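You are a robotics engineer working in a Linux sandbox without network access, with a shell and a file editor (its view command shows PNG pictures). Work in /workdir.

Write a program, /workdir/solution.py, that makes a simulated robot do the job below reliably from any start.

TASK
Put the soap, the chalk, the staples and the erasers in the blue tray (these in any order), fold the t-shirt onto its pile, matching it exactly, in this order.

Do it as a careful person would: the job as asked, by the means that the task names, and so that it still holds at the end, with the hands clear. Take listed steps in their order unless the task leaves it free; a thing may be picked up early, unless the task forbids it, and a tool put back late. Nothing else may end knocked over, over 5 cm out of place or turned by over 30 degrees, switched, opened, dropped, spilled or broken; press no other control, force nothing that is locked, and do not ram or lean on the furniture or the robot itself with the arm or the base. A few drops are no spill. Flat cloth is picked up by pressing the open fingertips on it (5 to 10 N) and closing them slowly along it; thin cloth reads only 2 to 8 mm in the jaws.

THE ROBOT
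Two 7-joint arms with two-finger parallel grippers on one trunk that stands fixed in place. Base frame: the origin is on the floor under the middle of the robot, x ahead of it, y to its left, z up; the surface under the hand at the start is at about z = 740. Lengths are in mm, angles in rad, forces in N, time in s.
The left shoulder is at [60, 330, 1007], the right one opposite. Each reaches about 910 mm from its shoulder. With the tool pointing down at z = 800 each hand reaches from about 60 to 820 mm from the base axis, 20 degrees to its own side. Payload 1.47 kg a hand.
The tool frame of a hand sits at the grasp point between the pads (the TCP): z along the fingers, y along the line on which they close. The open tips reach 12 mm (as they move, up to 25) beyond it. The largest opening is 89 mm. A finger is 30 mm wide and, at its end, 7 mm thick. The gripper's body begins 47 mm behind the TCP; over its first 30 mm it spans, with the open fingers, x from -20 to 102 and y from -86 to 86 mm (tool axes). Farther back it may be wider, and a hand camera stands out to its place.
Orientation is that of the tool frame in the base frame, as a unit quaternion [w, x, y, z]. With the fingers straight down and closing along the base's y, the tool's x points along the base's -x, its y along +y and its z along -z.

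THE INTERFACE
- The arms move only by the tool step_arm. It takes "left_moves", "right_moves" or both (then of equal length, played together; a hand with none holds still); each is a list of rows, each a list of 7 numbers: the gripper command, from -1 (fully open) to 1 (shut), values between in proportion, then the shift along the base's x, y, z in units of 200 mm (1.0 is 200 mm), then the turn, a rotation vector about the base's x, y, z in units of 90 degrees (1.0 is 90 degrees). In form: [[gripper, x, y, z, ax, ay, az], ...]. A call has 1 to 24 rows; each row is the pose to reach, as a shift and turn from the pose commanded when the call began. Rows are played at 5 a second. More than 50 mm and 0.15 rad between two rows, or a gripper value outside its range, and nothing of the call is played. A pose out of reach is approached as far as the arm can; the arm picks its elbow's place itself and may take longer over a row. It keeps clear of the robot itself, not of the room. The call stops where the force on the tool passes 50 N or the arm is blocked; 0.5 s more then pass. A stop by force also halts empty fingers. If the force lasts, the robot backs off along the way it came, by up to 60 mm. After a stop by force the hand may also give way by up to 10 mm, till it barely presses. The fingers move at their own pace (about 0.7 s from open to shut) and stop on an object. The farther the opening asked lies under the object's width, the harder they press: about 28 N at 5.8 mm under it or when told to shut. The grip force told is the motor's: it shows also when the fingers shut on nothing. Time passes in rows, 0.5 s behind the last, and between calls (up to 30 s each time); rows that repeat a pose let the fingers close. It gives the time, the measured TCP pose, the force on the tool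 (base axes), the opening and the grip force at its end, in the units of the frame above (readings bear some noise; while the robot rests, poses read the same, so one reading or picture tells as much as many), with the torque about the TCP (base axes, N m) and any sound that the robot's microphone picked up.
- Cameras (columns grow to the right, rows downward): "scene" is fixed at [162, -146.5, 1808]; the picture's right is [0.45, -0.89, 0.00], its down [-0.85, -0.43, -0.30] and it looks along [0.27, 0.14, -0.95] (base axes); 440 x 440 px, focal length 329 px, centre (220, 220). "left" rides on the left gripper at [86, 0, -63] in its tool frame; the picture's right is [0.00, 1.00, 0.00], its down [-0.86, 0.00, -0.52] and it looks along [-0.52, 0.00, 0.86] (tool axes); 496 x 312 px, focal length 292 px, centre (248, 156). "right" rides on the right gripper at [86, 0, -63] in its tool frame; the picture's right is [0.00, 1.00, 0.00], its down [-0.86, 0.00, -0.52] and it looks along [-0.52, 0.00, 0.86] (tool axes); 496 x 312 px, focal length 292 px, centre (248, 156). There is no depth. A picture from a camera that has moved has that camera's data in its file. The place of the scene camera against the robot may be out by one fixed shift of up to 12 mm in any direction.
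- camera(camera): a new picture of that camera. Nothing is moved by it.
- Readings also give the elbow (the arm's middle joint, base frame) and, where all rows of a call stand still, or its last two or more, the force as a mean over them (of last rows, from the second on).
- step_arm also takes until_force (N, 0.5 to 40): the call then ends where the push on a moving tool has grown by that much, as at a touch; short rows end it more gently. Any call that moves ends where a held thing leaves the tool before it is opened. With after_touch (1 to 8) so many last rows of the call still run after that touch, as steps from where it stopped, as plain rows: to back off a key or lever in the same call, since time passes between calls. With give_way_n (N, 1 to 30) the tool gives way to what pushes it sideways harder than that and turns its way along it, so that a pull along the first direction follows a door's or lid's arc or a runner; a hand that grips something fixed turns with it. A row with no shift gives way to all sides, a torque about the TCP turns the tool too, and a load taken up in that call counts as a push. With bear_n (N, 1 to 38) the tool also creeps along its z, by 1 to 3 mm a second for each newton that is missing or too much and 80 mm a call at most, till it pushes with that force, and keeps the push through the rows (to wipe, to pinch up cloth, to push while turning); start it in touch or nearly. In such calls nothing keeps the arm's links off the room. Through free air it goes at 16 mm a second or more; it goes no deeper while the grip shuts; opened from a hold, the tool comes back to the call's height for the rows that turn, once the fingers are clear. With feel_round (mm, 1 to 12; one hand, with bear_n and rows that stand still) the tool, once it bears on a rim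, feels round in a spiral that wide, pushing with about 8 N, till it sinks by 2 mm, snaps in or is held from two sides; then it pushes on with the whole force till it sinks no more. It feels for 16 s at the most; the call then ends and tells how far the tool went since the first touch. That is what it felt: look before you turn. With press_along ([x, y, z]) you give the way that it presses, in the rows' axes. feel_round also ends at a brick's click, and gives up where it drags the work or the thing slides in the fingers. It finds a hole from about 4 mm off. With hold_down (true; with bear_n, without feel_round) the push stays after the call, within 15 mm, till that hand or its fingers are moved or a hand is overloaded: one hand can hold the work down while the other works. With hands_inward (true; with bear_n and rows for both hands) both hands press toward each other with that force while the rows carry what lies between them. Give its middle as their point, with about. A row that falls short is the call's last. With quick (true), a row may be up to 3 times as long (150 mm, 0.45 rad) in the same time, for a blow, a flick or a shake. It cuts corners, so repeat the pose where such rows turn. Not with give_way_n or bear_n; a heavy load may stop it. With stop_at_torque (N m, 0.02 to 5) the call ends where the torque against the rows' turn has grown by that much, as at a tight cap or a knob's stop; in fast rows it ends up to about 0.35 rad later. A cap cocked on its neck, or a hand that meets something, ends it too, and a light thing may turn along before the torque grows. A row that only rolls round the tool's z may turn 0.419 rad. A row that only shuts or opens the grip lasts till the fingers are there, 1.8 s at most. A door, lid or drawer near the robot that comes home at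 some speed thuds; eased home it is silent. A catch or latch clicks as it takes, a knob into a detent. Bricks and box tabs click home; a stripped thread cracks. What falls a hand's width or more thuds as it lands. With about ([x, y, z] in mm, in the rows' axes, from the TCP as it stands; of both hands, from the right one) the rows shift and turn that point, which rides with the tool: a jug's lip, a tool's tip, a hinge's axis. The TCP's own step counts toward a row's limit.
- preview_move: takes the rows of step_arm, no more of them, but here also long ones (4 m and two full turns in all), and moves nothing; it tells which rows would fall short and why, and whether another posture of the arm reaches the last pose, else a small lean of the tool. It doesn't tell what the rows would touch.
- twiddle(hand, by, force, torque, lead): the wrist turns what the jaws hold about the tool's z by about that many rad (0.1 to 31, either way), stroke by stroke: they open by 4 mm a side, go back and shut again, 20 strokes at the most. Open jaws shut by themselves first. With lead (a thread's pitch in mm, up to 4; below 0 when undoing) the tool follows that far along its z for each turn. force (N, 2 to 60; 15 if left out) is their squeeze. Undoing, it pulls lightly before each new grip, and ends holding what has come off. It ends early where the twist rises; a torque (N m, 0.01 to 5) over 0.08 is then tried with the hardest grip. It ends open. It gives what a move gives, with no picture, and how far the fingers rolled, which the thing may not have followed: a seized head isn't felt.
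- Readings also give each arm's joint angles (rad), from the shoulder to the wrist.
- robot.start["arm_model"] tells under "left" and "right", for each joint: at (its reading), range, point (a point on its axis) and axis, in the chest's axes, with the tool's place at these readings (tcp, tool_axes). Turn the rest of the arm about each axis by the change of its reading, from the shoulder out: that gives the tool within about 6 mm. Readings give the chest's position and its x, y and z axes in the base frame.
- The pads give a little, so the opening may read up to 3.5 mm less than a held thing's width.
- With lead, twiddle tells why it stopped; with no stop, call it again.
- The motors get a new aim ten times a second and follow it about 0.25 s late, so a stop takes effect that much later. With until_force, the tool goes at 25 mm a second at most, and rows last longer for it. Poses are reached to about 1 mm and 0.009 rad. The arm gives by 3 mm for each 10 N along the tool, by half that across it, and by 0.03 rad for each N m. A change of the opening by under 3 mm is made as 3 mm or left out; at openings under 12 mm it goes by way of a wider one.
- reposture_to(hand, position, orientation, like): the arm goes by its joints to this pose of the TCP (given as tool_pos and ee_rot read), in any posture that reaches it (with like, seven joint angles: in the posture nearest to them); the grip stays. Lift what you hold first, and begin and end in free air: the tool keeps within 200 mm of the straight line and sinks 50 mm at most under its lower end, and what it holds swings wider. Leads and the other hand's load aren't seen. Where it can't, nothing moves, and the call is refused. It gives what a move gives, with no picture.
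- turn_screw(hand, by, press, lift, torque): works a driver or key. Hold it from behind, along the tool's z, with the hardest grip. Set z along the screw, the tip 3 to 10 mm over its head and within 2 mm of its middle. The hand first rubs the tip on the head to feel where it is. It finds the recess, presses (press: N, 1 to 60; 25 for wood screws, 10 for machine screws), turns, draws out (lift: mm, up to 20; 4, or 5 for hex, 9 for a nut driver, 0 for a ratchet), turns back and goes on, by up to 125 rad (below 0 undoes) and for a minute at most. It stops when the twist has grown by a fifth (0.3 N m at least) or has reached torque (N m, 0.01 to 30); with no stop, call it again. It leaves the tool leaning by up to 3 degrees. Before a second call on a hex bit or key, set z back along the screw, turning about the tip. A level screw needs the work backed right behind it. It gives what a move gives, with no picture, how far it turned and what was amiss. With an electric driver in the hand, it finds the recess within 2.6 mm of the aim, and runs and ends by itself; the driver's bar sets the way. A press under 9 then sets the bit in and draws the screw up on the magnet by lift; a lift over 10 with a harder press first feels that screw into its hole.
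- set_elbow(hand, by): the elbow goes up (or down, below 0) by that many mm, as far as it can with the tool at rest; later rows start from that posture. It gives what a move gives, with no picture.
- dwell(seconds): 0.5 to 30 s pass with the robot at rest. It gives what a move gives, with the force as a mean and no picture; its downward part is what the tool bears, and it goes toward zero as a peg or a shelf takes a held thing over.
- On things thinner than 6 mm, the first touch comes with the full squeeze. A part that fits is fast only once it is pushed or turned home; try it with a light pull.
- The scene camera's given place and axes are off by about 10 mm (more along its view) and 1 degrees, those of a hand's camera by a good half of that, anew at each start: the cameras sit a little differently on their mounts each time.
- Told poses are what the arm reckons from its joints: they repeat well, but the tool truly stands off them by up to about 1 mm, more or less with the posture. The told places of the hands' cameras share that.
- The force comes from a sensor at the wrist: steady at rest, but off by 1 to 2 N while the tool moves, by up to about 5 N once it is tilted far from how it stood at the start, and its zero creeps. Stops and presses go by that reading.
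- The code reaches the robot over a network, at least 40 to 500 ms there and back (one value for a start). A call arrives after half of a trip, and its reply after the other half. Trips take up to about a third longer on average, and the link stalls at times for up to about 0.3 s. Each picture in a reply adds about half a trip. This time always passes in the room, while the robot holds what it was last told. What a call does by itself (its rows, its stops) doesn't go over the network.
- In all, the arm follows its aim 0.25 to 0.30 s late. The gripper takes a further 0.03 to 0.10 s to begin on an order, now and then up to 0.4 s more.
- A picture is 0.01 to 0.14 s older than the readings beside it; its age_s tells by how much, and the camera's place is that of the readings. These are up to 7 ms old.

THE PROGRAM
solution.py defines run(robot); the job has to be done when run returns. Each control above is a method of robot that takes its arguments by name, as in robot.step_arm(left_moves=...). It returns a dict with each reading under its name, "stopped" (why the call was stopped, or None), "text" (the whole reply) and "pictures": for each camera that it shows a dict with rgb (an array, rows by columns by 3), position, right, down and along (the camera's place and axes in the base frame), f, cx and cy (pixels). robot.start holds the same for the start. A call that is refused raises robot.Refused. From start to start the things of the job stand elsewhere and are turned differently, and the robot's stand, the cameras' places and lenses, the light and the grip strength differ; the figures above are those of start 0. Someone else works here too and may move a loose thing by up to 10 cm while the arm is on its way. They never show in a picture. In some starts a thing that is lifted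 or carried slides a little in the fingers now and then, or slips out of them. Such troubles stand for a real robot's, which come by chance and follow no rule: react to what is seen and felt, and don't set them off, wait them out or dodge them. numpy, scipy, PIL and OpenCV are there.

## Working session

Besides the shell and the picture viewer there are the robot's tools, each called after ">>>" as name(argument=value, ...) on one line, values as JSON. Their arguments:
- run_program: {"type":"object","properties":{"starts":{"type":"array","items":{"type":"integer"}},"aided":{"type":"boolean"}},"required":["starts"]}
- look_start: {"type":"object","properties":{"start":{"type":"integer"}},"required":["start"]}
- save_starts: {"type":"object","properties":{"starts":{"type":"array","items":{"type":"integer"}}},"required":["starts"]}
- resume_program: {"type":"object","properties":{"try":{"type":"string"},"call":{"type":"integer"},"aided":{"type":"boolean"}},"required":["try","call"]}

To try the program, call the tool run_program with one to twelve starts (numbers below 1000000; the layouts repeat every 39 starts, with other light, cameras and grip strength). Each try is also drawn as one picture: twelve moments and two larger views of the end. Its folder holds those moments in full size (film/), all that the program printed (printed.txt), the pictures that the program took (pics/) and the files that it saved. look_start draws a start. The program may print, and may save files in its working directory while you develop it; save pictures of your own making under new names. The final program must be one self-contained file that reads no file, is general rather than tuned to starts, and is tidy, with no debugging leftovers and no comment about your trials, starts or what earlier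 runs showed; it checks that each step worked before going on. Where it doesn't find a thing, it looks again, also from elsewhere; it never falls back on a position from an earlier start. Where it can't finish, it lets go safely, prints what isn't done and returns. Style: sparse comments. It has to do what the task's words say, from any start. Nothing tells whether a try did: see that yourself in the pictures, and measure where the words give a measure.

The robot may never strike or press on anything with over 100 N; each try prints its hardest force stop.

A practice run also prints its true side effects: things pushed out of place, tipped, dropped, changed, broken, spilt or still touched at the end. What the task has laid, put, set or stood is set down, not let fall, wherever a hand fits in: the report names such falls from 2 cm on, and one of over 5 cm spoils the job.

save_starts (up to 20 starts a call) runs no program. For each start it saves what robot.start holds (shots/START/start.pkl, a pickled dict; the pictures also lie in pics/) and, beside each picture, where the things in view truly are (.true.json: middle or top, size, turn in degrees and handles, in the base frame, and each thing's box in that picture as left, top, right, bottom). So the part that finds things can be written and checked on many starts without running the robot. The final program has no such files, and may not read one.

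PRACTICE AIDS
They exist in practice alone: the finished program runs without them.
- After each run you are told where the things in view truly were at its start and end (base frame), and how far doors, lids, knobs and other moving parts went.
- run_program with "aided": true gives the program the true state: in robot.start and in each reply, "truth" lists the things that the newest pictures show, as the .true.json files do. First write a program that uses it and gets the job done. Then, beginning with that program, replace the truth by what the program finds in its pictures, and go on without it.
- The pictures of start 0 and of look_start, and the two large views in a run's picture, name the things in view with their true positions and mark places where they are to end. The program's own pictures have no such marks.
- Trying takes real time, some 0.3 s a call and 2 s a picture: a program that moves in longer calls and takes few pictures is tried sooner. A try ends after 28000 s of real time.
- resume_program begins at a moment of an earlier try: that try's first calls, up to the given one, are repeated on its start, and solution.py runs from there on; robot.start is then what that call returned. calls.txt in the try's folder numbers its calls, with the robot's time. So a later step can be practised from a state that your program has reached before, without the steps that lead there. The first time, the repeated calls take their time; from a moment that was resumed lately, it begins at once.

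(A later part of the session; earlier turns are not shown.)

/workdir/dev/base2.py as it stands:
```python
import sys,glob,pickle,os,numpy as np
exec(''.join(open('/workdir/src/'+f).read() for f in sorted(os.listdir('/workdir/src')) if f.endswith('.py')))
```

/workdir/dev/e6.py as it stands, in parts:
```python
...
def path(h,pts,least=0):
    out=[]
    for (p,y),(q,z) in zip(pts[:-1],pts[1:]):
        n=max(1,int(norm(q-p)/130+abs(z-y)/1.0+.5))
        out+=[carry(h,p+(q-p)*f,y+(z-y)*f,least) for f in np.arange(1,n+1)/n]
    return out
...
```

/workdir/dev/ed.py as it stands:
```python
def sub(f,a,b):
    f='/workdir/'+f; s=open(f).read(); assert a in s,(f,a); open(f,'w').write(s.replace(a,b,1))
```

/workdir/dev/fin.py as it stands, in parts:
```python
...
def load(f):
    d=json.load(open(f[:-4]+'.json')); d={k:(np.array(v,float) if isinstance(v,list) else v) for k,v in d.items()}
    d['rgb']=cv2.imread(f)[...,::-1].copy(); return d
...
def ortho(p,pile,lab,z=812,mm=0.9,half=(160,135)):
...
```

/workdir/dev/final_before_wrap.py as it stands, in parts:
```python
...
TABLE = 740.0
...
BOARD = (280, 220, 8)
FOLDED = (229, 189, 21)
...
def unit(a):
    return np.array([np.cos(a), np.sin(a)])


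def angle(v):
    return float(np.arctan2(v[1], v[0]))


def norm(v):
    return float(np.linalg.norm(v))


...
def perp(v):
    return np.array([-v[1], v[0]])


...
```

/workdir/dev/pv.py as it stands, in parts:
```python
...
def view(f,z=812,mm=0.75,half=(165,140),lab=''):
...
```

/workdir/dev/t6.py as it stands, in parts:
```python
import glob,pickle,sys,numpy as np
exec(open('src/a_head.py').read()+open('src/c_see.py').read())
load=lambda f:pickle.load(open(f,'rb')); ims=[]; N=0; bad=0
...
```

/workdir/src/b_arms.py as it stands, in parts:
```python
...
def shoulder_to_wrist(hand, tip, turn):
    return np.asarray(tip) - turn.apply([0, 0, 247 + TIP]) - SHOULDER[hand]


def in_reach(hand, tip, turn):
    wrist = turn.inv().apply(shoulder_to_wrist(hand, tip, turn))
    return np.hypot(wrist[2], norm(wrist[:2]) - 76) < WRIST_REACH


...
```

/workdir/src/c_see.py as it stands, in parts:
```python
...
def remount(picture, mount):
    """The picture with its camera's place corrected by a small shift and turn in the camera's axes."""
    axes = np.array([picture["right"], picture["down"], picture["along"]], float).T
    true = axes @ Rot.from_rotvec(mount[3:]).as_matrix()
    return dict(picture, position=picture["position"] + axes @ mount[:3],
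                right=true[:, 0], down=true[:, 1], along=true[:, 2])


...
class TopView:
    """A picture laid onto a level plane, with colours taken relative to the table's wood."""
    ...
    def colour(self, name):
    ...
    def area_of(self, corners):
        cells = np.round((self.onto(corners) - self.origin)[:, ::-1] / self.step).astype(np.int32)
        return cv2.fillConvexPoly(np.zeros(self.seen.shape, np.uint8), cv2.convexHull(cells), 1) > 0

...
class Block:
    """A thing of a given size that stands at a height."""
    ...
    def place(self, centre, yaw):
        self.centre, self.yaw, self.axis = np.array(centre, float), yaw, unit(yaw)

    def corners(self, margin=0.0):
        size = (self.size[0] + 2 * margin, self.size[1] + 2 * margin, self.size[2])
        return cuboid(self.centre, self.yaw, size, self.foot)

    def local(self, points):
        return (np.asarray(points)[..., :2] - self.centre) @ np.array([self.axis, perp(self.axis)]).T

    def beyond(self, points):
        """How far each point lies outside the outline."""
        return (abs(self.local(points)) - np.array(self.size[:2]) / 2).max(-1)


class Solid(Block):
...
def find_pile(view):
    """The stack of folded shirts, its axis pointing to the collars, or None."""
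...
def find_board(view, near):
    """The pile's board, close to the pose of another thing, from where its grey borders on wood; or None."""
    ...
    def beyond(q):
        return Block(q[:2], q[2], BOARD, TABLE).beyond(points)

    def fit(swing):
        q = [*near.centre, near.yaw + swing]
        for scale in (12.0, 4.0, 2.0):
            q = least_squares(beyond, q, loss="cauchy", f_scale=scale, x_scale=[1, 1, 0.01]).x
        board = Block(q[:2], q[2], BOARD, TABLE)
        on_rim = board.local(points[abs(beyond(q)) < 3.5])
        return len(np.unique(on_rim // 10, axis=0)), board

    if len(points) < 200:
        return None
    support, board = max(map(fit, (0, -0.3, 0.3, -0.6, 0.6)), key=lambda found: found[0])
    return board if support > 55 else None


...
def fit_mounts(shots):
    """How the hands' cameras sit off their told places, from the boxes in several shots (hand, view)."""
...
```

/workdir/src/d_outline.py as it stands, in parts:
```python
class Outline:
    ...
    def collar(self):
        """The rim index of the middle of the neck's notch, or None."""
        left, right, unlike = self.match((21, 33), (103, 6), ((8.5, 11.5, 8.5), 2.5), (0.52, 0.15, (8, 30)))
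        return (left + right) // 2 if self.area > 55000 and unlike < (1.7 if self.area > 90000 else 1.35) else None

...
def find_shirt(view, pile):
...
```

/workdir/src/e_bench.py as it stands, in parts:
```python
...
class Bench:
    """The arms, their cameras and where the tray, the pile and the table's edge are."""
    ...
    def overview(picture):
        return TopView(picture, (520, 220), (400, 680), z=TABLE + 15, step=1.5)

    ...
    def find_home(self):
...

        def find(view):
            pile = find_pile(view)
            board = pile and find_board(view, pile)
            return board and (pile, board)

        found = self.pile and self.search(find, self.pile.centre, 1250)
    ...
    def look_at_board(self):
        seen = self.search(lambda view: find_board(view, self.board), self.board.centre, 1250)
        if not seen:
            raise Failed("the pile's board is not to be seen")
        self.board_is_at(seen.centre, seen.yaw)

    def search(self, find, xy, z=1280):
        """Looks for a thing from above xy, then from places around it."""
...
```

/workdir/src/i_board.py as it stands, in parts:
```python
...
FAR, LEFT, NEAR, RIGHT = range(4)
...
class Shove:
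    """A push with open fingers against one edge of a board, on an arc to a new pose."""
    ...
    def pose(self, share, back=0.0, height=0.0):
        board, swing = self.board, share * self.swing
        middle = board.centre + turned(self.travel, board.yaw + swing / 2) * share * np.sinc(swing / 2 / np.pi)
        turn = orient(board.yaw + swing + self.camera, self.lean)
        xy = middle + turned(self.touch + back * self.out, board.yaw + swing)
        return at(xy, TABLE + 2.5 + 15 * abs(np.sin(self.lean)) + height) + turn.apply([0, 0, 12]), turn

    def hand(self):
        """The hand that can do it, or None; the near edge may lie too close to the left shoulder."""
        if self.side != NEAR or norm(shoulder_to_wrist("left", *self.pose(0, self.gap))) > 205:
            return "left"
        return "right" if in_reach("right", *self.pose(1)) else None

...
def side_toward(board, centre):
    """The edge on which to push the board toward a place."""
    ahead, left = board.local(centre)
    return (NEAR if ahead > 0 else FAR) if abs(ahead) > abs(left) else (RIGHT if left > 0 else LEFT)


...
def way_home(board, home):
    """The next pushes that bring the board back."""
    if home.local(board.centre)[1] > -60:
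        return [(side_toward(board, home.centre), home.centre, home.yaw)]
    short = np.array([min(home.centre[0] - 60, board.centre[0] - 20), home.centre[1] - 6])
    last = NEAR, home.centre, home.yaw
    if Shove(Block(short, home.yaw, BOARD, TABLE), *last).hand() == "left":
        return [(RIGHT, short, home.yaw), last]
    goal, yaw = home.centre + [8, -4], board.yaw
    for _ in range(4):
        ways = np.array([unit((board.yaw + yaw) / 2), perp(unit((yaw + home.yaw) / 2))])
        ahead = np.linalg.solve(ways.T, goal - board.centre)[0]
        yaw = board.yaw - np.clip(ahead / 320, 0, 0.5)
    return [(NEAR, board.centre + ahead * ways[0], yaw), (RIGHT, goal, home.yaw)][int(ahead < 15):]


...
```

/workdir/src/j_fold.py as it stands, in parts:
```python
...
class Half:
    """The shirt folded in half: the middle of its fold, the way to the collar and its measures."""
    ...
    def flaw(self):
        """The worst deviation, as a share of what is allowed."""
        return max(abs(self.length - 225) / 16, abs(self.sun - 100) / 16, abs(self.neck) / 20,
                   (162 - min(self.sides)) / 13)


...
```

```bash
cd /workdir; cat > dev/fin2.py <<'EOF'
# halves before each lay, with the calls between
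import sys; ARGS=sys.argv[:]; sys.argv=sys.argv[:1]
src=open('/workdir/dev/fin.py').read().split("VERB='-v'")[0]; exec(src)
ims=[]
for run in ARGS[2:]:
    fs=[f for f in sorted(glob.glob(run+'/pics/*.png')) if not os.path.basename(f).startswith('000')]
    pics=[load(f) for f in fs]; hand=lambda f:'left' if 'left' in f else 'right'
    m=fit_mounts([(hand(f),Bench.overview(p)) for f,p in zip(fs[:7],pics[:7])])
    calls=[l.split() for l in open(run+'/calls.txt') if l[0].isdigit()]
    cams=[i for i,c in enumerate(calls) if c[3]=='camera']
    assert len(cams)==len(fs),(len(cams),len(fs))
    Z=[p['position'][2] for p in pics]
    pile=None
    for k in range(8,len(fs)):
        if abs(Z[k]-1200)<4 and Z[k-1]>1260 and hand(fs[k])=='left':
            j=k-1
            while abs(Z[j]-1250)>4: j-=1
            v=Bench.overview(remount(pics[j],m['left'])); pile=find_pile(v)
            p=remount(pics[k-1],m['left']); view=TopView(p,p['position'][:2],420)
            if pile is None: pile=Block(pics[j]['position'][:2]+[8,8],0.77,FOLDED,770)
            shirt=find_shirt(view,pile); col=shirt.collar(); h=Half(shirt,col)
            T=[float(calls[i][1]) for i in range(cams[k-1],cams[k]+1)]
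            lab=run[-3:]+' '+os.path.basename(fs[k])[:3]
            print(lab,'len %.0f sun %.0f neck %.0f sides %.0f %.0f flaw %.2f'%(h.length,h.sun,h.neck,*h.sides,h.flaw()),'fold',h.fold.round(),'ang %.2f'%angle(h.up),np.diff(T).round(1))
            ims.append(ortho(p,Block(h.fold+h.up*110,angle(h.up),FOLDED,740),lab,z=748,mm=1.4,half=(150,250)))
n=5; ims+=[ims[0]*0]*(-len(ims)%n)
cv2.imwrite(ARGS[1],np.vstack([np.hstack(ims[i:i+n]) for i in range(0,len(ims),n)]))
EOF
python3 dev/fin2.py v/h22.png runs/022_*
```

```text
410 322 len 228 sun 96 neck -10 sides 162 160 flaw 0.48 fold [537.   4.] ang 1.59 [3.7 1.8 3.6 3.1 3.4 1.2 3.2 3.9 1.  1.2 3.8 3.7 0.1]
411 236 len 232 sun 102 neck -13 sides 162 162 flaw 0.66 fold [541.  16.] ang 1.57 [4.3 1.7 8.8 3.8 3.4 0.9 3.2 4.3 1.  1.4 3.7 3.3 0. ]
411 376 len 226 sun 97 neck -7 sides 158 154 flaw 0.60 fold [539.  14.] ang 1.55 [3.5 1.1 8.6 3.  3.4 1.2 3.2 3.9 1.8 1.9 4.7 3.6 0.1]
412 199 len 216 sun 100 neck -2 sides 160 159 flaw 0.57 fold [558. -89.] ang 1.52 [4.7 2.  4.3 4.  3.7 1.4 3.5 4.  1.6 1.6 3.7 0.4]
414 265 len 238 sun 115 neck -15 sides 157 154 flaw 0.91 fold [551. -10.] ang 1.60 [3.9 1.2 8.7 3.4 3.4 1.  3.3 3.9 1.  1.5 3.4 3.4 0.1]
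414 391 len 235 sun 106 neck 9 sides 163 161 flaw 0.65 fold [551. -21.] ang 1.55 [3.7 1.2 8.9 3.1 3.4 1.3 3.2 3.9 1.1 1.3 3.5 4.  0.2]
417 196 len 228 sun 99 neck -6 sides 162 160 flaw 0.30 fold [560. -81.] ang 1.56 [4.6 1.4 8.8 3.4 3.6 1.4 3.5 4.  1.3 1.7 3.4 3.8 0.3]
418 238 len 229 sun 98 neck -8 sides 168 158 flaw 0.38 fold [541.  29.] ang 1.56 [3.7 1.3 9.  3.2 3.6 1.4 3.4 3.9 1.4 1.3 4.  3.3 0.2]
418 351 len 216 sun 89 neck -12 sides 172 158 flaw 0.67 fold [544.  31.] ang 1.58 [4.6 1.9 9.  2.  1.8 3.9 3.2 3.6 1.  3.4 4.  1.1 2.2 4.1 3.7 0.2]
418 480 len 218 sun 93 neck 9 sides 156 154 flaw 0.62 fold [536.  36.] ang 1.57 [3.8 2.  4.4 3.1 3.5 1.4 3.4 3.9 1.4 1.3 4.1 0.2]
420 234 len 225 sun 100 neck -4 sides 162 158 flaw 0.33 fold [542. -71.] ang 1.57 [4.1 1.4 8.7 3.4 3.7 1.4 3.5 4.  1.7 1.4 3.7 5.6 0.3]
421 211 len 230 sun 107 neck -5 sides 158 158 flaw 0.42 fold [538. -47.] ang 1.56 [4.2 1.2 8.4 3.2 3.4 1.1 3.3 3.8 1.4 2.1 3.6 5.3 0.1]
421 496 len 223 sun 99 neck 1 sides 160 152 flaw 0.81 fold [537. -41.] ang 1.56 [4.4 1.2 8.6 2.  1.6 3.8 3.8 4.2 1.3 3.2 3.8 1.  1.2 3.4 4.4 0.1]
421 609 len 227 sun 100 neck 3 sides 153 165 flaw 0.69 fold [529. -43.] ang 1.56 [3.6 1.1 8.2 3.  3.4 1.2 3.2 3.9 1.  1.2 3.6 4.  0. ]
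422 200 len 220 sun 96 neck 6 sides 155 161 flaw 0.51 fold [550. -76.] ang 1.56 [4.3 1.7 8.8 3.  3.3 1.1 3.2 3.9 1.9 2.  3.5 0.1]Traceback (most recent call last):
  File "/workdir/dev/fin2.py", line 21, in <module>
    shirt=find_shirt(view,pile); col=shirt.collar(); h=Half(shirt,col)
                                                       ~~~~^^^^^^^^^^^
  File "<string>", line 1341, in __init__
  File "<string>", line 484, in point
TypeError: unsupported operand type(s) for %: 'NoneType' and 'int'
```

```bash
cd /workdir; python3 - <<'EOF'
import sys; sys.path.insert(0,'/workdir/dev')
from ed import sub
sub('src/c_see.py','''    def fit(swing):
        q = [*near.centre, near.yaw + swing]
        for scale in (12.0, 4.0, 2.0):
            q = least_squares(beyond, q, loss="cauchy", f_scale=scale, x_scale=[1, 1, 0.01]).x
        board = Block(q[:2], q[2], BOARD, TABLE)
        on_rim = board.local(points[abs(beyond(q)) < 3.5])
        return len(np.unique(on_rim // 10, axis=0)), board

    if len(points) < 200:
        return None
    support, board = max(map(fit, (0, -0.3, 0.3, -0.6, 0.6)), key=lambda found: found[0])
    return board if support > 55 else None
''','''    for swing in (0, -0.3, 0.3, -0.6, 0.6) if len(points) >= 200 else ():
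        q = [*near.centre, near.yaw + swing]
        for scale in (12.0, 4.0, 2.0):
            q = least_squares(beyond, q, loss="cauchy", f_scale=scale, x_scale=[1, 1, 0.01]).x
        board = Block(q[:2], q[2], BOARD, TABLE)
        on_rim = board.local(points[abs(beyond(q)) < 3.5])
        bare = (view.colour("wood") & view.area_of(board.corners(-8))).sum() * view.step ** 2
        if len(np.unique(on_rim // 10, axis=0)) > 55 and bare < 2000:
            return board
    return None
''')
EOF
cat > /tmp/fb.py <<'EOF'
import sys; sys.argv=sys.argv[:1]
exec(open('/workdir/dev/fin.py').read().split("VERB='-v'")[0])
import random; random.seed(1); R=np.random.default_rng(0)
for run in sorted(glob.glob('/workdir/runs/022_*')):
    fs=[f for f in sorted(glob.glob(run+'/pics/*.png')) if not os.path.basename(f).startswith('000')]
    pics=[load(f) for f in fs]; hand=lambda f:'left' if 'left' in f else 'right'
    m=fit_mounts([(hand(f),Bench.overview(p)) for f,p in zip(fs[:7],pics[:7])])
    out=[]
    for f,p in list(zip(fs,pics))[7:][:]:
        if abs(p['position'][2]-1250)>4 or len(out)>=6: continue
        v=Bench.overview(remount(p,m['left']))
        b=find_board(v,Block(p['position'][:2],0,BOARD,TABLE)) 
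        b2=find_board(v,Block(p['position'][:2],0.75,BOARD,TABLE))
        b=b or b2
        if not b: out.append('none'); continue
        bare=(v.colour("wood") & v.area_of(b.corners(-8))).sum()*v.step**2
        res=''
        for k in range(4):
            g=find_board(v,Block(b.centre+R.normal(0,35,2),b.yaw+R.normal(0,.3),BOARD,TABLE))
            res+='-' if not g else '+' if norm(g.centre-b.centre)<4 and abs(g.yaw-b.yaw)<.03 else 'X'
        out.append('%.2f/%s %d %s'%(b.yaw,'%.2f'%b2.yaw if b2 else '-',bare,res))
    print(run[-3:],out)
EOF
time python3 /tmp/fb.py
```

```text
410 ['0.01/0.01 465 ++++', '0.01/0.01 499 ++++', '0.01/0.01 477 ++++', '0.71/0.71 407 ++++', '0.01/0.01 465 -+++', '0.01/0.01 470 ++++']
411 ['0.10/0.10 488 ++++', '0.09/0.10 515 ++++', '0.09/0.10 479 ++++', '0.80/0.80 447 -+++', '0.10/0.10 364 ++++', '0.11/0.11 400 ++-+']
412 ['0.07/0.07 445 ++++', '0.07/0.07 481 +-++', '0.07/0.07 461 ++++', '0.80/0.80 418 ++++', '0.49/0.49 272 +X++', '0.07/0.07 312 ++-+']
414 ['-0.14/-0.14 477 ++++', '-0.14/-0.14 472 +-++', '-0.14/-0.14 492 ++++', '0.60/0.60 411 ++++', '-0.13/-0.13 465 ++++', '-0.14/-0.14 450 ++++']
417 ['0.02/0.02 447 ++++', '0.02/0.02 454 +-++', '0.02/0.02 456 ++++', '0.73/0.73 429 ++++', '0.02/0.02 306 +-+-', '0.02/0.02 342 +-++']
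418 ['-0.02/-0.02 443 ++++', '-0.02/-0.02 443 ++++', '-0.01/-0.01 470 ++++', '0.75/0.75 416 ++++', '-0.00/-0.00 465 ++++', '-0.01/-0.01 434 ++++']
420 ['-0.08/-0.08 456 +++-', '-0.08/-0.08 447 ++++', '-0.10/-0.09 456 ++++', '0.68/0.69 427 +++-', '0.42/0.43 310 ++++', '-0.09/-0.09 344 ++-+']
421 ['0.11/0.12 497 ++++', '0.12/0.12 492 ++++', '0.11/0.11 492 ++++', '0.83/0.83 472 ++++', '0.11/0.11 517 ++++', '0.10/0.10 535 ++++']
422 ['0.08/0.09 501 ++++', '0.08/0.08 495 ++++', '0.09/0.09 468 ++++', '0.76/0.76 459 ++++', '0.08/0.08 515 +-++', '0.08/0.08 499 +++-']
423 ['0.05/0.05 468 ++++', '0.05/0.05 472 ++++', '0.05/0.05 492 ++++', '0.76/0.76 470 ++++', '0.05/0.05 481 ++X+', '0.05/0.05 483 ++++']
424 ['0.01/0.01 445 ++++', '0.01/0.01 486 ++++', '0.01/0.01 461 ++++', '0.76/0.76 396 ++++', '0.02/0.03 312 +X++', '-0.00/0.00 321 ++++']
428 ['-0.03/-0.03 519 ++++', '-0.03/-0.03 474 ++++', '-0.04/-0.03 508 ++++', '0.72/0.72 510 ++++', '-0.04/-0.03 324 ++--', '-0.04/-0.04 360 ++-+']
real	0m46.444s
user	0m45.918s
sys	0m1.289s
```

```bash
cd /workdir; python3 - <<'EOF'
import sys; sys.path.insert(0,'/workdir/dev')
from ed import sub
sub('src/e_bench.py','''        seen = self.search(lambda view: find_board(view, self.board), self.board.centre, 1250)
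''','''        def find(view):
            return find_board(view, self.board) or find_board(view, find_pile(view) or self.board)

        seen = self.search(find, self.board.centre, 1250)
''')
sub('src/i_board.py','''    if home.local(board.centre)[1] > -60:
        return [(side_toward(board, home.centre), home.centre, home.yaw)]
''','''    if home.local(board.centre)[1] > -60:
        last = side_toward(board, home.centre), home.centre, home.yaw
        detour = LEFT, board.centre - 150 * perp(unit(board.yaw + 0.3)), board.yaw + 0.6
        return [last if Shove(board, *last).hand() else detour]
''')
sub('src/i_board.py','''    if Shove(Block(short, home.yaw, BOARD, TABLE), *last).hand() == "left":
''','''    if Shove(Block(short - [20, 10], home.yaw, BOARD, TABLE), *last).hand() == "left":
''')
EOF
grep -h "home \[" runs/01[89]*/log.txt runs/020*/log.txt | cut -c1-80 | head -0
cat > /tmp/mc.py <<'EOF'
exec(open('/workdir/dev/base2.py').read())
import re,collections
L={}
for f in sorted(glob.glob('/workdir/runs/0[12]*/log.txt')):
    t=open(f).read(); e=re.search(r'edge ([\d.]+)',t); h=re.search(r'\] home \[\s*([\d.]+)\s+([\d.]+)\s*\] (-?[\d.]+)',t)
    if e and h: L[f.split('start')[1].split('/')[0]]=(float(e[1]),float(h[1]),float(h[2]),float(h[3]))
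L.update({'410':(290,519,572,.01),'412':(340,550,502,.07),'414':(340,571,559,-.14),'417':(340,557,499,.02),'418':(290,488,608,-.02),'420':(290,487,504,-.08),'421':(290,498,563,.11),'422':(340,554,509,.08),'423':(290,511,558,.05),'424':(290,499,551,.01),'428':(290,503,610,-.03)})
R=np.random.default_rng(0)
for k,(edge,x,y,yaw) in L.items():
    C=collections.Counter()
    for n in range(200):
        home=Block((x,y),yaw,BOARD,TABLE)
        b=Block((max(edge+150,420)+R.normal(8,10),y-R.uniform(130,200)),yaw/2+.8+R.normal(-.04,.05),BOARD,TABLE); seq=''
        for attempt in range(8):
            slack = 1 if attempt < 4 else 2
            if norm(b.centre - home.centre) < 20 * slack and abs(b.yaw - home.yaw) < 0.15 * slack: break
            for p in way_home(b,home):
                s=Shove(b,*p); h=s.hand()
                if not h: seq+='0'; continue
                if s.length<8: seq+='.'; continue
                ok=all(in_reach(h,*s.pose(f)) for f in (0,1))
                seq+=('FLNR' if h=='left' else 'flnr')[p[0]]+('' if ok else '!')
                b.place(p[1]+R.normal(0,5,2),p[2]+R.normal(0,.04))
        else: seq+=' FAIL'
        C[seq]+=1
    print(k,round(edge),round(x),round(y),round(yaw,2),C.most_common(6))
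EOF
python3 /tmp/mc.py
```

```text
0 288 530 565 0.13 [('NR', 118), ('0R', 81), ('NRF', 1)]
11 186 434 679 -0.02 [('RN', 200)]
17 341 577 461 -0.04 [('NR', 196), ('NRF', 4)]
19 337 570 612 0.06 [('RN', 200)]
37 184 412 466 -0.11 [('NR', 183), ('nR', 11), ('NRF', 2), ('R', 1), ('NRR', 1), ('RR', 1)]
9 242 472 675 0.04 [('RN', 200)]
1 190 427 596 -0.01 [('RN', 200)]
14 189 400 568 -0.03 [('nR', 172), ('R', 13), ('nRF', 7), ('NR', 7), ('RF', 1)]
18 237 450 550 -0.07 [('nR', 100), ('0R', 78), ('NR', 19), ('0RF', 1), ('nRF', 1), ('0RR', 1)]
23 288 524 557 0.07 [('NR', 109), ('0R', 89), ('NRF', 1), ('NRR', 1)]
3 341 564 507 -0.06 [('NR', 194), ('NRF', 6)]
7 289 530 521 -0.08 [('NR', 117), ('0R', 77), ('0RF', 3), ('NRF', 2), ('0RR', 1)]
10 239 431 618 -0.09 [('RN', 199), ('RNN', 1)]
15 189 384 511 -0.1 [('R', 130), ('NR', 38), ('nR', 27), ('NRR', 2), ('RF', 2), ('NRF', 1)]
16 339 575 570 -0.03 [('RN', 200)]
2 341 566 518 -0.09 [('NR', 132), ('RN', 63), ('NRF', 4), ('0R', 1)]
26 236 441 602 0.03 [('RN', 200)]
36 239 482 468 0.07 [('NR', 189), ('nR', 6), ('NRR', 3), ('NRF', 2)]
5 338 575 578 0.0 [('RN', 200)]
6 238 478 558 0.04 [('0R', 150), ('NR', 48), ('NRF', 1), ('0RF', 1)]
8 339 554 500 -0.06 [('NR', 196), ('NRF', 3), ('NRR', 1)]
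12 237 450 510 0.04 [('NR', 144), ('nR', 49), ('NRF', 3), ('0R', 2), ('nRF', 2)]
13 239 445 662 -0.11 [('RN', 200)]
21 288 525 616 0.09 [('RN', 200)]
25 239 451 528 0.02 [('NR', 106), ('nR', 81), ('0R', 11), ('nRF', 1), ('NRF', 1)]
29 241 485 603 0.03 [('RN', 200)]
35 340 579 451 0.0 [('NR', 196), ('NRF', 3), ('NRR', 1)]
4 340 554 459 -0.03 [('NR', 196), ('NRR', 2), ('NRF', 2)]
410 290 519 572 0.01 [('RN', 200)]
412 340 550 502 0.07 [('NR', 195), ('NRF', 3), ('NRR', 2)]
414 340 571 559 -0.14 [('RN', 199), ('RNF', 1)]
417 340 557 499 0.02 [('NR', 198), ('NRF', 2)]
418 290 488 608 -0.02 [('RN', 200)]
420 290 487 504 -0.08 [('NR', 145), ('nR', 24), ('0R', 19), ('NRF', 6), ('NRR', 3), ('nRF', 3)]
421 290 498 563 0.11 [('NR', 134), ('0R', 62), ('0RF', 2), ('NRF', 2)]
422 340 554 509 0.08 [('NR', 194), ('NRF', 5), ('NRR', 1)]
423 290 511 558 0.05 [('NR', 106), ('0R', 88), ('NRF', 2), ('NRR', 2), ('0RR', 1), ('0RF', 1)]
424 290 499 551 0.01 [('0R', 101), ('NR', 95), ('0RF', 2), ('NRF', 2)]
428 290 503 610 -0.03 [('RN', 200)]
```

```bash
cd /workdir; python3 - <<'EOF'
import pickle,numpy as np
s=pickle.load(open('shots/0/start.pkl','rb'))
m=s['arm_model']['left']
print(m if not isinstance(m,dict) else {k:v for k,v in m.items()})
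EOF
grep -h -i "out of reach\|stopped\|STOP\|short" runs/019_*/log.txt runs/020_*/log.txt | cut -c1-330 | head -40; cat dev/instr.py | head -70
```

```text
{'at': [0.69132, -0.26285, -0.24504, 2.03732, -0.06423, 1.35961, -2.67419], 'range': [[-3.05433, 3.05433], [-2.02458, 2.05949], [-3.05433, 3.05433], [-0.05236, 3.15905], [-3.05433, 3.05433], [-1.65806, 3.10669], [-3.05433, 3.05433]], 'point': [[60.0, 330.0, 0.0], [60.0, 330.0, 0.0], [1.3, 378.5, 282.9], [47.3, 357.0, 296.2], [363.0, 203.1, 300.1], [363.0, 203.1, 300.1], [430.8, 168.8, 203.2]], 'axis': [[0.0, 0.0, -1.0], [0.6375, 0.7704, 0.0], [0.2002, -0.1657, -0.9656], [0.438, 0.8967, -0.0631], [-0.8728, 0.441, 0.2092], [0.451, 0.8925, -0.0003], [-0.0003, 0.0005, 1.0]], 'slides': [False, False, False, False, False, False, False], 'tcp': [430.9, 168.7, 53.4], 'tool_axes': [[-1.0, 0.0004, -0.0003], [0.0004, 1.0, -0.0005], [0.0003, -0.0005, -1.0]]}
[1807|389]   STOP None ["left hand out of reach, approached as far as the arm can: row 8 (row 8: the arm would meet the robot's body; short by 28.0 mm and 0.14 rad)"] [('l', [365.0, 496.0, 949.0], [-0.543, -1.075, 0.105, 3.163, -2.117, 0.258, 2.169])]
[1844|396]   STOP stopped in row 2 (left hand): the force on the tool changed by as much as was asked; the c [] [('l', [348.0, 673.0, 797.0], [-0.562, 0.637, -0.466, 1.66, -2.8, -0.927, 1.904])]
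[1885|403]   STOP stopped in row 2 (left hand): the force on the tool changed by as much as was asked; the c [] [('l', [340.0, 573.0, 796.0], [-0.255, 0.422, -0.588, 2.023, -2.813, -0.791, 2.025])]
[1911|417]   STOP None ["left hand out of reach, approached as far as the arm can: row 8 (row 8: the arm would meet the robot's body; short by 28.0 mm and 0.14 rad)"] [('l', [364.0, 496.0, 949.0], [-0.545, -1.077, 0.105, 3.163, -2.103, 0.257, 2.15])]
[914|598]   STOP None ["left hand out of reach, approached as far as the arm can: row 9 (row 9: the arm would meet the robot's body; short by 13.0 mm and 0.07 rad)"] [('l', [369.0, 513.0, 920.0], [-0.461, -0.737, 0.412, 3.161, -2.084, 0.726, 2.62])]
[1879|385]   STOP None ["left hand out of reach, approached as far as the arm can: row 4 (row 4: the arm would meet the robot's body; short by 19.0 mm and 0.0 rad)"] [('l', [148.0, 494.0, 779.0], [-0.887, -1.717, -1.599, 3.157, -1.26, 1.489, -0.96])]
[1880|386]   STOP None ["left hand out of reach, approached as far as the arm can: row 1 (row 1: the arm would meet the robot's body; short by 42.0 mm and 0.0 rad)"] [('l', [148.0, 494.0, 779.0], [-0.885, -1.716, -1.597, 3.159, -1.262, 1.489, -0.956])]
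[1892|395]   STOP None ['left hand out of reach, approached as far as the arm can: row 4 (row 4: joint 2, 4 at its end (1 is at the shoulder); short by 36.0 mm and 0.0 rad)'] [('l', [149.0, 490.0, 795.0], [-0.899, -1.997, -1.602, 3.159, -1.262, 1.745, -0.86])]
[1893|396]   STOP None ["left hand out of reach, approached as far as the arm can: row 1 (row 1: the arm would meet the robot's body; short by 29.0 mm and 0.0 rad)"] [('l', [149.0, 490.0, 795.0], [-0.897, -1.995, -1.6, 3.159, -1.264, 1.745, -0.859])]
[1905|405]   STOP None ["left hand out of reach, approached as far as the arm can: row 4 (row 4: the arm would meet the robot's body; short by 34.0 mm and 0.0 rad)"] [('l', [148.0, 490.0, 793.0], [-0.899, -1.953, -1.595, 3.159, -1.257, 1.709, -0.881])]
[1906|406]   STOP None ["left hand out of reach, approached as far as the arm can: row 1 (row 1: the arm would meet the robot's body; short by 27.0 mm and 0.0 rad)"] [('l', [148.0, 490.0, 792.0], [-0.904, -1.96, -1.606, 3.161, -1.267, 1.716, -0.881])]
[1920|417]   STOP None ['left hand out of reach, approached as far as the arm can: row 4 (row 4: joint 2, 4 at its end (1 is at the shoulder); short by 34.0 mm and 0.0 rad)'] [('l', [148.0, 489.0, 793.0], [-0.897, -2.012, -1.614, 3.159, -1.276, 1.768, -0.855])]
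[1922|419]   STOP None ['left hand out of reach, approached as far as the arm can: row 1 (row 1: joint 2, 4 at its end (1 is at the shoulder); short by 28.0 mm and 0.0 rad)'] [('l', [149.0, 489.0, 793.0], [-0.89, -2.012, -1.614, 3.159, -1.278, 1.766, -0.848])]
[1933|429]   STOP None ["left hand out of reach, approached as far as the arm can: row 4 (row 4: the arm would meet the robot's body; short by 34.0 mm and 0.0 rad)"] [('l', [149.0, 490.0, 794.0], [-0.901, -1.988, -1.611, 3.157, -1.267, 1.74, -0.869])]
[1934|430]   STOP None ["left hand out of reach, approached as far as the arm can: row 1 (row 1: the arm would meet the robot's body; short by 28.0 mm and 0.0 rad)"] [('l', [148.0, 490.0, 793.0], [-0.901, -1.988, -1.609, 3.157, -1.267, 1.74, -0.867])]
[1945|440]   STOP None ['left hand out of reach, approached as far as the arm can: row 4 (row 4: joint 2, 4 at its end (1 is at the shoulder); short by 34.0 mm and 0.0 rad)'] [('l', [148.0, 490.0, 794.0], [-0.895, -1.991, -1.602, 3.159, -1.267, 1.745, -0.86])]
[1946|441]   STOP None ["left hand out of reach, approached as far as the arm can: row 1 (row 1: the arm would meet the robot's body; short by 28.0 mm and 0.0 rad)"] [('l', [148.0, 490.0, 793.0], [-0.894, -1.99, -1.6, 3.159, -1.269, 1.745, -0.859])]
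[1959|453]   STOP None ['left hand out of reach, approached as far as the arm can: row 4 (row 4: joint 2, 4 at its end (1 is at the shoulder); short by 34.0 mm and 0.0 rad)'] [('l', [149.0, 489.0, 793.0], [-0.902, -2.014, -1.621, 3.161, -1.279, 1.766, -0.86])]
[1960|454]   STOP None ["left hand out of reach, approached as far as the arm can: row 1 (row 1: the arm would meet the robot's body; short by 28.0 mm and 0.0 rad)"] [('l', [149.0, 489.0, 793.0], [-0.901, -2.012, -1.62, 3.161, -1.281, 1.766, -0.859])]
[1970|463]   STOP None ["left hand out of reach, approached as far as the arm can: row 4 (row 4: the arm would meet the robot's body; short by 33.0 mm and 0.0 rad)"] [('l', [148.0, 491.0, 792.0], [-0.892, -1.932, -1.593, 3.159, -1.258, 1.689, -0.88])]
[1971|465]   STOP None ["left hand out of reach, approached as far as the arm can: row 1 (row 1: the arm would meet the robot's body; short by 27.0 mm and 0.0 rad)"] [('l', [149.0, 490.0, 792.0], [-0.888, -1.951, -1.599, 3.161, -1.265, 1.707, -0.869])]
[1981|474]   STOP None ["left hand out of reach, approached as far as the arm can: row 4 (row 4: the arm would meet the robot's body; short by 33.0 mm and 0.0 rad)"] [('l', [148.0, 491.0, 792.0], [-0.904, -1.965, -1.609, 3.157, -1.269, 1.721, -0.88])]
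[1982|476]   STOP None ["left hand out of reach, approached as far as the arm can: row 1 (row 1: the arm would meet the robot's body; short by 28.0 mm and 0.0 rad)"] [('l', [148.0, 491.0, 792.0], [-0.906, -1.993, -1.625, 3.159, -1.283, 1.747, -0.869])]
[2000|488]   STOP None ['left hand out of reach, approached as far as the arm can: row 4 (row 4: joint 2, 4 at its end (1 is at the shoulder); short by 35.0 mm and 0.0 rad)'] [('l', [148.0, 488.0, 794.0], [-0.911, -2.012, -1.613, 3.163, -1.269, 1.768, -0.864])]
[2001|489]   STOP None ['left hand out of reach, approached as far as the arm can: row 1 (row 1: joint 2, 4 at its end (1 is at the shoulder); short by 28.0 mm and 0.0 rad)'] [('l', [148.0, 488.0, 794.0], [-0.909, -2.012, -1.613, 3.163, -1.271, 1.768, -0.864])]
[2010|500]   STOP None ["left hand out of reach, approached as far as the arm can: row 4 (row 4: the arm would meet the robot's body; short by 34.0 mm and 0.0 rad)"] [('l', [148.0, 490.0, 793.0], [-0.895, -1.944, -1.59, 3.159, -1.251, 1.7, -0.874])]
[2012|501]   STOP None ["left hand out of reach, approached as far as the arm can: row 1 (row 1: the arm would meet the robot's body; short by 27.0 mm and 0.0 rad)"] [('l', [148.0, 490.0, 792.0], [-0.899, -1.963, -1.606, 3.159, -1.267, 1.719, -0.871])]
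[2022|509]   STOP None ['left hand out of reach, approached as far as the arm can: row 4 (row 4: joint 2, 4 at its end (1 is at the shoulder); short by 34.0 mm and 0.0 rad)'] [('l', [148.0, 489.0, 793.0], [-0.897, -2.012, -1.62, 3.156, -1.278, 1.768, -0.862])]
[2023|510]   STOP None ['left hand out of reach, approached as far as the arm can: row 1 (row 1: joint 2, 4 at its end (1 is at the shoulder); short by 28.0 mm and 0.0 rad)'] [('l', [148.0, 489.0, 793.0], [-0.895, -2.012, -1.618, 3.157, -1.278, 1.768, -0.86])]
[2034|521]   STOP None ['left hand out of reach, approached as far as the arm can: row 4 (row 4: joint 2, 4 at its end (1 is at the shoulder); short by 34.0 mm and 0.0 rad)'] [('l', [149.0, 489.0, 793.0], [-0.906, -2.018, -1.621, 3.161, -1.278, 1.772, -0.862])]
[2035|522]   STOP None ['left hand out of reach, approached as far as the arm can: row 1 (row 1: joint 2, 4 at its end (1 is at the shoulder); short by 28.0 mm and 0.0 rad)'] [('l', [148.0, 489.0, 793.0], [-0.906, -2.016, -1.621, 3.161, -1.278, 1.77, -0.862])]
[2045|530]   STOP None ["left hand out of reach, approached as far as the arm can: row 4 (row 4: the arm would meet the robot's body; short by 34.0 mm and 0.0 rad)"] [('l', [148.0, 490.0, 793.0], [-0.894, -1.969, -1.595, 3.159, -1.26, 1.724, -0.869])]
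[2046|532]   STOP None ["left hand out of reach, approached as far as the arm can: row 1 (row 1: the arm would meet the robot's body; short by 27.0 mm and 0.0 rad)"] [('l', [148.0, 490.0, 793.0], [-0.895, -1.988, -1.611, 3.159, -1.276, 1.744, -0.864])]
[2058|540]   STOP None ['left hand out of reach, approached as far as the arm can: row 4 (row 4: joint 2, 4 at its end (1 is at the shoulder); short by 34.0 mm and 0.0 rad)'] [('l', [148.0, 489.0, 793.0], [-0.909, -2.018, -1.621, 3.161, -1.276, 1.773, -0.859])]
[2059|541]   STOP None ['left hand out of reach, approached as far as the arm can: row 1 (row 1: joint 2, 4 at its end (1 is at the shoulder); short by 28.0 mm and 0.0 rad)'] [('l', [148.0, 489.0, 793.0], [-0.908, -2.018, -1.62, 3.161, -1.278, 1.773, -0.857])]
[2072|552]   STOP None ["left hand out of reach, approached as far as the arm can: row 4 (row 4: the arm would meet the robot's body; short by 34.0 mm and 0.0 rad)"] [('l', [148.0, 490.0, 794.0], [-0.897, -1.983, -1.604, 3.156, -1.262, 1.738, -0.871])]
[2073|553]   STOP None ["left hand out of reach, approached as far as the arm can: row 1 (row 1: the arm would meet the robot's body; short by 28.0 mm and 0.0 rad)"] [('l', [148.0, 490.0, 794.0], [-0.895, -1.983, -1.602, 3.157, -1.264, 1.738, -0.871])]
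[2085|562]   STOP None ["left hand out of reach, approached as far as the arm can: row 4 (row 4: the arm would meet the robot's body; short by 34.0 mm and 0.0 rad)"] [('l', [149.0, 491.0, 793.0], [-0.895, -1.96, -1.599, 3.159, -1.262, 1.71, -0.871])]
[2086|563]   STOP None ["left hand out of reach, approached as far as the arm can: row 1 (row 1: the arm would meet the robot's body; short by 28.0 mm and 0.0 rad)"] [('l', [149.0, 491.0, 793.0], [-0.894, -1.958, -1.597, 3.159, -1.264, 1.71, -0.869])]
[2099|572]   STOP None ['left hand out of reach, approached as far as the arm can: row 4 (row 4: joint 2, 4 at its end (1 is at the shoulder); short by 35.0 mm and 0.0 rad)'] [('l', [148.0, 490.0, 794.0], [-0.899, -2.011, -1.611, 3.159, -1.276, 1.763, -0.86])]
import time,pickle,sys
T0=time.time(); DEV={}
def log(*a):
    with open("log.txt","a") as f: print("[%.0f|%.0f]"%(time.time()-T0,DEV["a"].state["time"] if DEV else 0),*a,file=f)
def instrument(bench):
    A=bench.arms; DEV.update(a=A,n=0,tag="survey"); G=globals(); robot=A.robot
    np.set_printoptions(precision=2,suppress=True,linewidth=200,legacy="1.25")
    def picture(hand):
        if A.state["time"]>DEV.get("cap",620): raise Failed("dev cap")
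        r=robot.camera(camera=hand); p=r["pictures"][hand]; DEV["n"]+=1
        pickle.dump({"pic":remount(p,bench.mount[hand]),"raw":p,"truth":r.get("truth"),"time":A.state["time"],"pile":bench.pile and (bench.pile.centre,bench.pile.yaw)},open("s%03d_%s_%s.pkl"%(DEV["n"],hand,DEV["tag"]),"wb"))
        for x in r.get("truth") or []:
            if x["name"]=="teal t-shirt" and DEV["tag"] in("half","stack","end","check","pat"): log("  truth",x["corners"],x["top_z"],x["neck"],x.get("lies_open"))
            if ("pile board" in x["name"] or "folded" in x["name"]) and DEV["tag"] in("home","shove","check","end"): log("  truth",x["name"],x.get("centre"),x.get("yaw"))
        return p
    A.picture=picture
    def status(): return " ".join("%s:%s F%s o%s"%(h[0],np.round(A.tip(h)).astype(int).tolist(),A.state[h+"_contact_force"],A.opening(h)) for h in HANDS if A.gap[h]<5)
    play=A.play
    def played(rows,options):
        ok=play(rows,options)
        if not ok and not ("until_force" in options and "reach" not in A.state["text"] and (len(rows)==2 or DEV["tag"] in BOXES)): log("  STOP",str(A.state["stopped"])[:90],[l[:160] for l in A.state["text"].split("\n") if "reach" in l],[(h[0],np.round(A.tip(h)).tolist(),A.state[h+"_joint angles"]) for h in rows])
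        if "bear_n" in options or ("until_force" in options and len(rows)==2): log("  ",list(options)[0][:4],status())
        return ok
    A.play=played
    rp=A.reposture
    def rep(h,*a):
        j=A.state[h+"_joint angles"]; ok=rp(h,*a)
        if DEV["tag"]!="survey": log("   repost",h,ok,j,A.state[h+"_joint angles"])
        return ok
    A.reposture=rep
    def wrapf(name,tag):
        f=G[name]
        def g(*a,**k):
            t=tag(*a,**k) if callable(tag) else tag
            if name!="lay_by_diagonal": DEV["tag"]=t
            r=f(*a,**k); DEV["tag"]=t; log(t,"->",r if not hasattr(r,"centre") else r.centre); return r
        G[name]=g
    for name,tag in dict(stow_box=lambda b,n,*a:n,trail="long",lay_by_diagonal="diag",lay_by_edge=lambda b,s,f,l:"shoulders" if l<250 else "hem",fold_in_half="half",fold_onto_pile="stack",slide_board="shove",pat_down="pat",drag_box=lambda *a:DEV["tag"],matches_pile="check",creases="check",clear_away="clear",stow_boxes="boxes").items():
        if name in G: wrapf(name,tag)
    def wrapc(name):
        C=G[name]; init=C.__init__
        def g(self,*a,**k):
            init(self,*a,**k); log("  ",name,{n:np.round(v,2) for n,v in vars(self).items() if np.size(v)<5 and np.asarray(v).dtype!=object})
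        C.__init__=g
    do=Shove.do
    def do2(self,b):
        r=do(self,b); log("  push","FLNR"[self.side],self.hand(),round(self.length),self.centre,round(self.yaw,2),r); return r
    Shove.do=do2
    rp2=G["roomier_place"]
    def rp3(b,v,box):
        r=rp2(b,v,box); log("   seen",box.centre,round(box.yaw,2),box.size,round(box.error,1),"drag to",r); return r
    G["roomier_place"]=rp3
    fh=Bench.find_home
    def fh2(self):
        log("mount",bench.mount["left"].round(3),bench.mount["right"].round(3),"edge",bench.edge,"pile",bench.pile.centre if bench.pile else np.zeros(2),bench.pile.yaw if bench.pile else 0,"tray",bench.tray.centre,bench.tray.yaw)
        DEV["tag"]="home"; fh(self); log("home",bench.home.centre,bench.home.yaw,"pile",bench.pile.centre,bench.pile.yaw)
    Bench.find_home=fh2
    for name in("Body","Half"):
        if name in G: wrapc(name)
    collar=Outline.collar
    def c2(self):
        r=collar(self); log("   collar",r,"hem",self.hem(),"area",round(self.area),"hills",len(self.hills)); return r
    Outline.collar=c2
def aim(bench,hand,target,eye):
    d=hat(np.array(target,float)-eye); yaw=angle(d); el=np.arccos(-d[2])
    turn=orient(yaw,el+CAMERA_TILT)
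    bench.arms.go({hand:[(np.array(eye,float)-turn.apply(CAMERA),turn,89)]})
def finish(bench,tag="stack"):
    DEV["tag"]=tag
    bench.look_down(bench.pile.centre,1200)
```

```bash
cd /workdir; cat > /tmp/d.py <<'EOF'
exec(open('/tmp/mc.py').read().split("R=np.random")[0])
for k,(edge,x,y,yaw) in sorted(L.items(),key=lambda t:(round(t[1][0]/50),t[1][2])):
    home=Block((x,y),yaw,BOARD,TABLE)
    b=Block((max(edge+150,420)+10,y-180),yaw/2+.77,BOARD,TABLE)
    short=np.array([min(home.centre[0] - 60, b.centre[0] - 20), home.centre[1] - 6])
    s=Shove(Block(short,home.yaw,BOARD,TABLE),NEAR,home.centre,home.yaw); w=shoulder_to_wrist('left',*s.pose(0,s.gap))
    goal, yw = home.centre + [8, -4], b.yaw
    for _ in range(4):
        ways = np.array([unit((b.yaw + yw) / 2), perp(unit((yw + home.yaw) / 2))])
        ahead = np.linalg.solve(ways.T, goal - b.centre)[0]
        yw = b.yaw - np.clip(ahead / 320, 0, 0.5)
    s2=Shove(b,NEAR,b.centre + ahead * ways[0], yw); w2=shoulder_to_wrist('left',*s2.pose(0,s2.gap))
    print('%4s'%k,round(edge),round(x),round(y),'%5.2f'%yaw,'| RN',w.round(),round(norm(w)),'right' if in_reach('right',*s.pose(1)) else '-','| NR ahead',round(ahead),w2.round(),round(norm(w2)),'right' if in_reach('right',*s2.pose(1)) else '-')
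EOF
python3 /tmp/d.py
```

```text
  37 184 412 466 -0.11 | RN [ 12. 131. -20.] 133 - | NR ahead 36 [ 141. -204.  -20.] 249 right
  15 189 384 511 -0.10 | RN [-15. 174. -20.] 176 - | NR ahead 15 [ 142. -161.  -20.] 215 right
  14 189 400 568 -0.03 | RN [  2. 222. -20.] 223 - | NR ahead 35 [ 148. -112.  -20.] 186 right
   1 190 427 596 -0.01 | RN [ 29. 248. -20.] 250 - | NR ahead 59 [149. -85. -20.] 173 -
  11 186 434 679 -0.02 | RN [ 36. 331. -20.] 334 - | NR ahead 63 [149.  -2. -20.] 150 -
  36 239 482 468  0.07 | RN [ 73. 111. -20.] 135 - | NR ahead 111 [ 156. -221.  -20.] 272 right
  12 237 450 510  0.04 | RN [ 53. 154. -20.] 164 - | NR ahead 82 [ 154. -177.  -20.] 235 right
  25 239 451 528  0.02 | RN [ 53. 175. -20.] 184 - | NR ahead 81 [ 152. -157.  -20.] 220 right
  18 237 450 550 -0.07 | RN [ 51. 209. -20.] 217 - | NR ahead 72 [ 145. -125.  -20.] 192 right
   6 238 478 558  0.04 | RN [ 73. 204. -20.] 217 - | NR ahead 105 [ 154. -129.  -20.] 202 -
  26 236 441 602  0.03 | RN [ 44. 248. -20.] 253 - | NR ahead 74 [153. -83. -20.] 175 -
  29 241 485 603  0.03 | RN [ 73. 251. -20.] 262 - | NR ahead 110 [153. -83. -20.] 175 -
  10 239 431 618 -0.09 | RN [ 31. 281. -20.] 283 - | NR ahead 53 [142. -54. -20.] 154 -
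  13 239 445 662 -0.11 | RN [ 45. 327. -20.] 331 - | NR ahead 62 [141.  -8. -20.] 142 -
   9 242 472 675  0.04 | RN [ 73. 319. -20.] 328 - | NR ahead 100 [154. -12. -20.] 156 -
 420 290 487 504 -0.08 | RN [ 88. 165. -20.] 188 - | NR ahead 84 [ 163. -170.  -20.] 236 right
   7 289 530 521 -0.08 | RN [ 90. 187. -20.] 209 - | NR ahead 122 [ 162. -153.  -20.] 224 -
 424 290 499 551  0.01 | RN [ 92. 201. -20.] 222 - | NR ahead 103 [ 171. -133.  -20.] 217 -
  23 288 524 557  0.07 | RN [ 91. 203. -20.] 223 - | NR ahead 131 [ 175. -133.  -20.] 220 -
 423 290 511 558  0.05 | RN [ 93. 205. -20.] 226 - | NR ahead 116 [ 175. -130.  -20.] 219 -
 421 290 498 563  0.11 | RN [ 93. 200. -20.] 221 - | NR ahead 111 [ 180. -131.  -20.] 224 -
   0 288 530 565  0.13 | RN [ 91. 202. -20.] 223 - | NR ahead 142 [ 180. -132.  -20.] 224 -
 410 290 519 572  0.01 | RN [ 92. 225. -20.] 244 - | NR ahead 119 [ 171. -112.  -20.] 205 -
 418 290 488 608 -0.02 | RN [ 90. 261. -20.] 277 - | NR ahead 91 [168. -72. -20.] 184 -
 428 290 503 610 -0.03 | RN [ 92. 267. -20.] 283 - | NR ahead 102 [168. -69. -20.] 182 -
  21 288 525 616  0.09 | RN [ 91. 258. -20.] 275 - | NR ahead 134 [177. -77. -20.] 194 -
  35 340 579 451  0.00 | RN [143. 106. -20.] 179 - | NR ahead 126 [ 221. -232.  -20.] 321 right
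   4 340 554 459 -0.03 | RN [142. 116. -20.] 184 - | NR ahead 103 [ 218. -220.  -20.] 310 right
  17 341 577 461 -0.04 | RN [143. 121. -20.] 188 - | NR ahead 121 [ 218. -217.  -20.] 308 right
 417 340 557 499  0.02 | RN [142. 149. -20.] 207 - | NR ahead 110 [ 222. -186.  -20.] 290 -
   8 339 554 500 -0.06 | RN [141. 160. -20.] 214 - | NR ahead 101 [ 215. -176.  -20.] 278 -
 412 340 550 502  0.07 | RN [143. 144. -20.] 204 - | NR ahead 109 [ 226. -188.  -20.] 295 -
   3 341 564 507 -0.06 | RN [142. 169. -20.] 222 - | NR ahead 108 [ 216. -169.  -20.] 275 -
 422 340 554 509  0.08 | RN [143. 151. -20.] 209 - | NR ahead 113 [ 227. -182.  -20.] 292 -
   2 341 566 518 -0.09 | RN [142. 185. -20.] 234 - | NR ahead 106 [ 214. -154.  -20.] 264 -
 414 340 571 559 -0.14 | RN [141. 233. -20.] 273 - | NR ahead 107 [ 209. -108.  -20.] 236 -
  16 339 575 570 -0.03 | RN [141. 229. -20.] 270 - | NR ahead 121 [ 216. -109.  -20.] 243 -
   5 338 575 578  0.00 | RN [140. 233. -20.] 273 - | NR ahead 125 [ 218. -104.  -20.] 242 -
  19 337 570 612  0.06 | RN [140. 258. -20.] 295 - | NR ahead 127 [223. -77. -20.] 237 -
```

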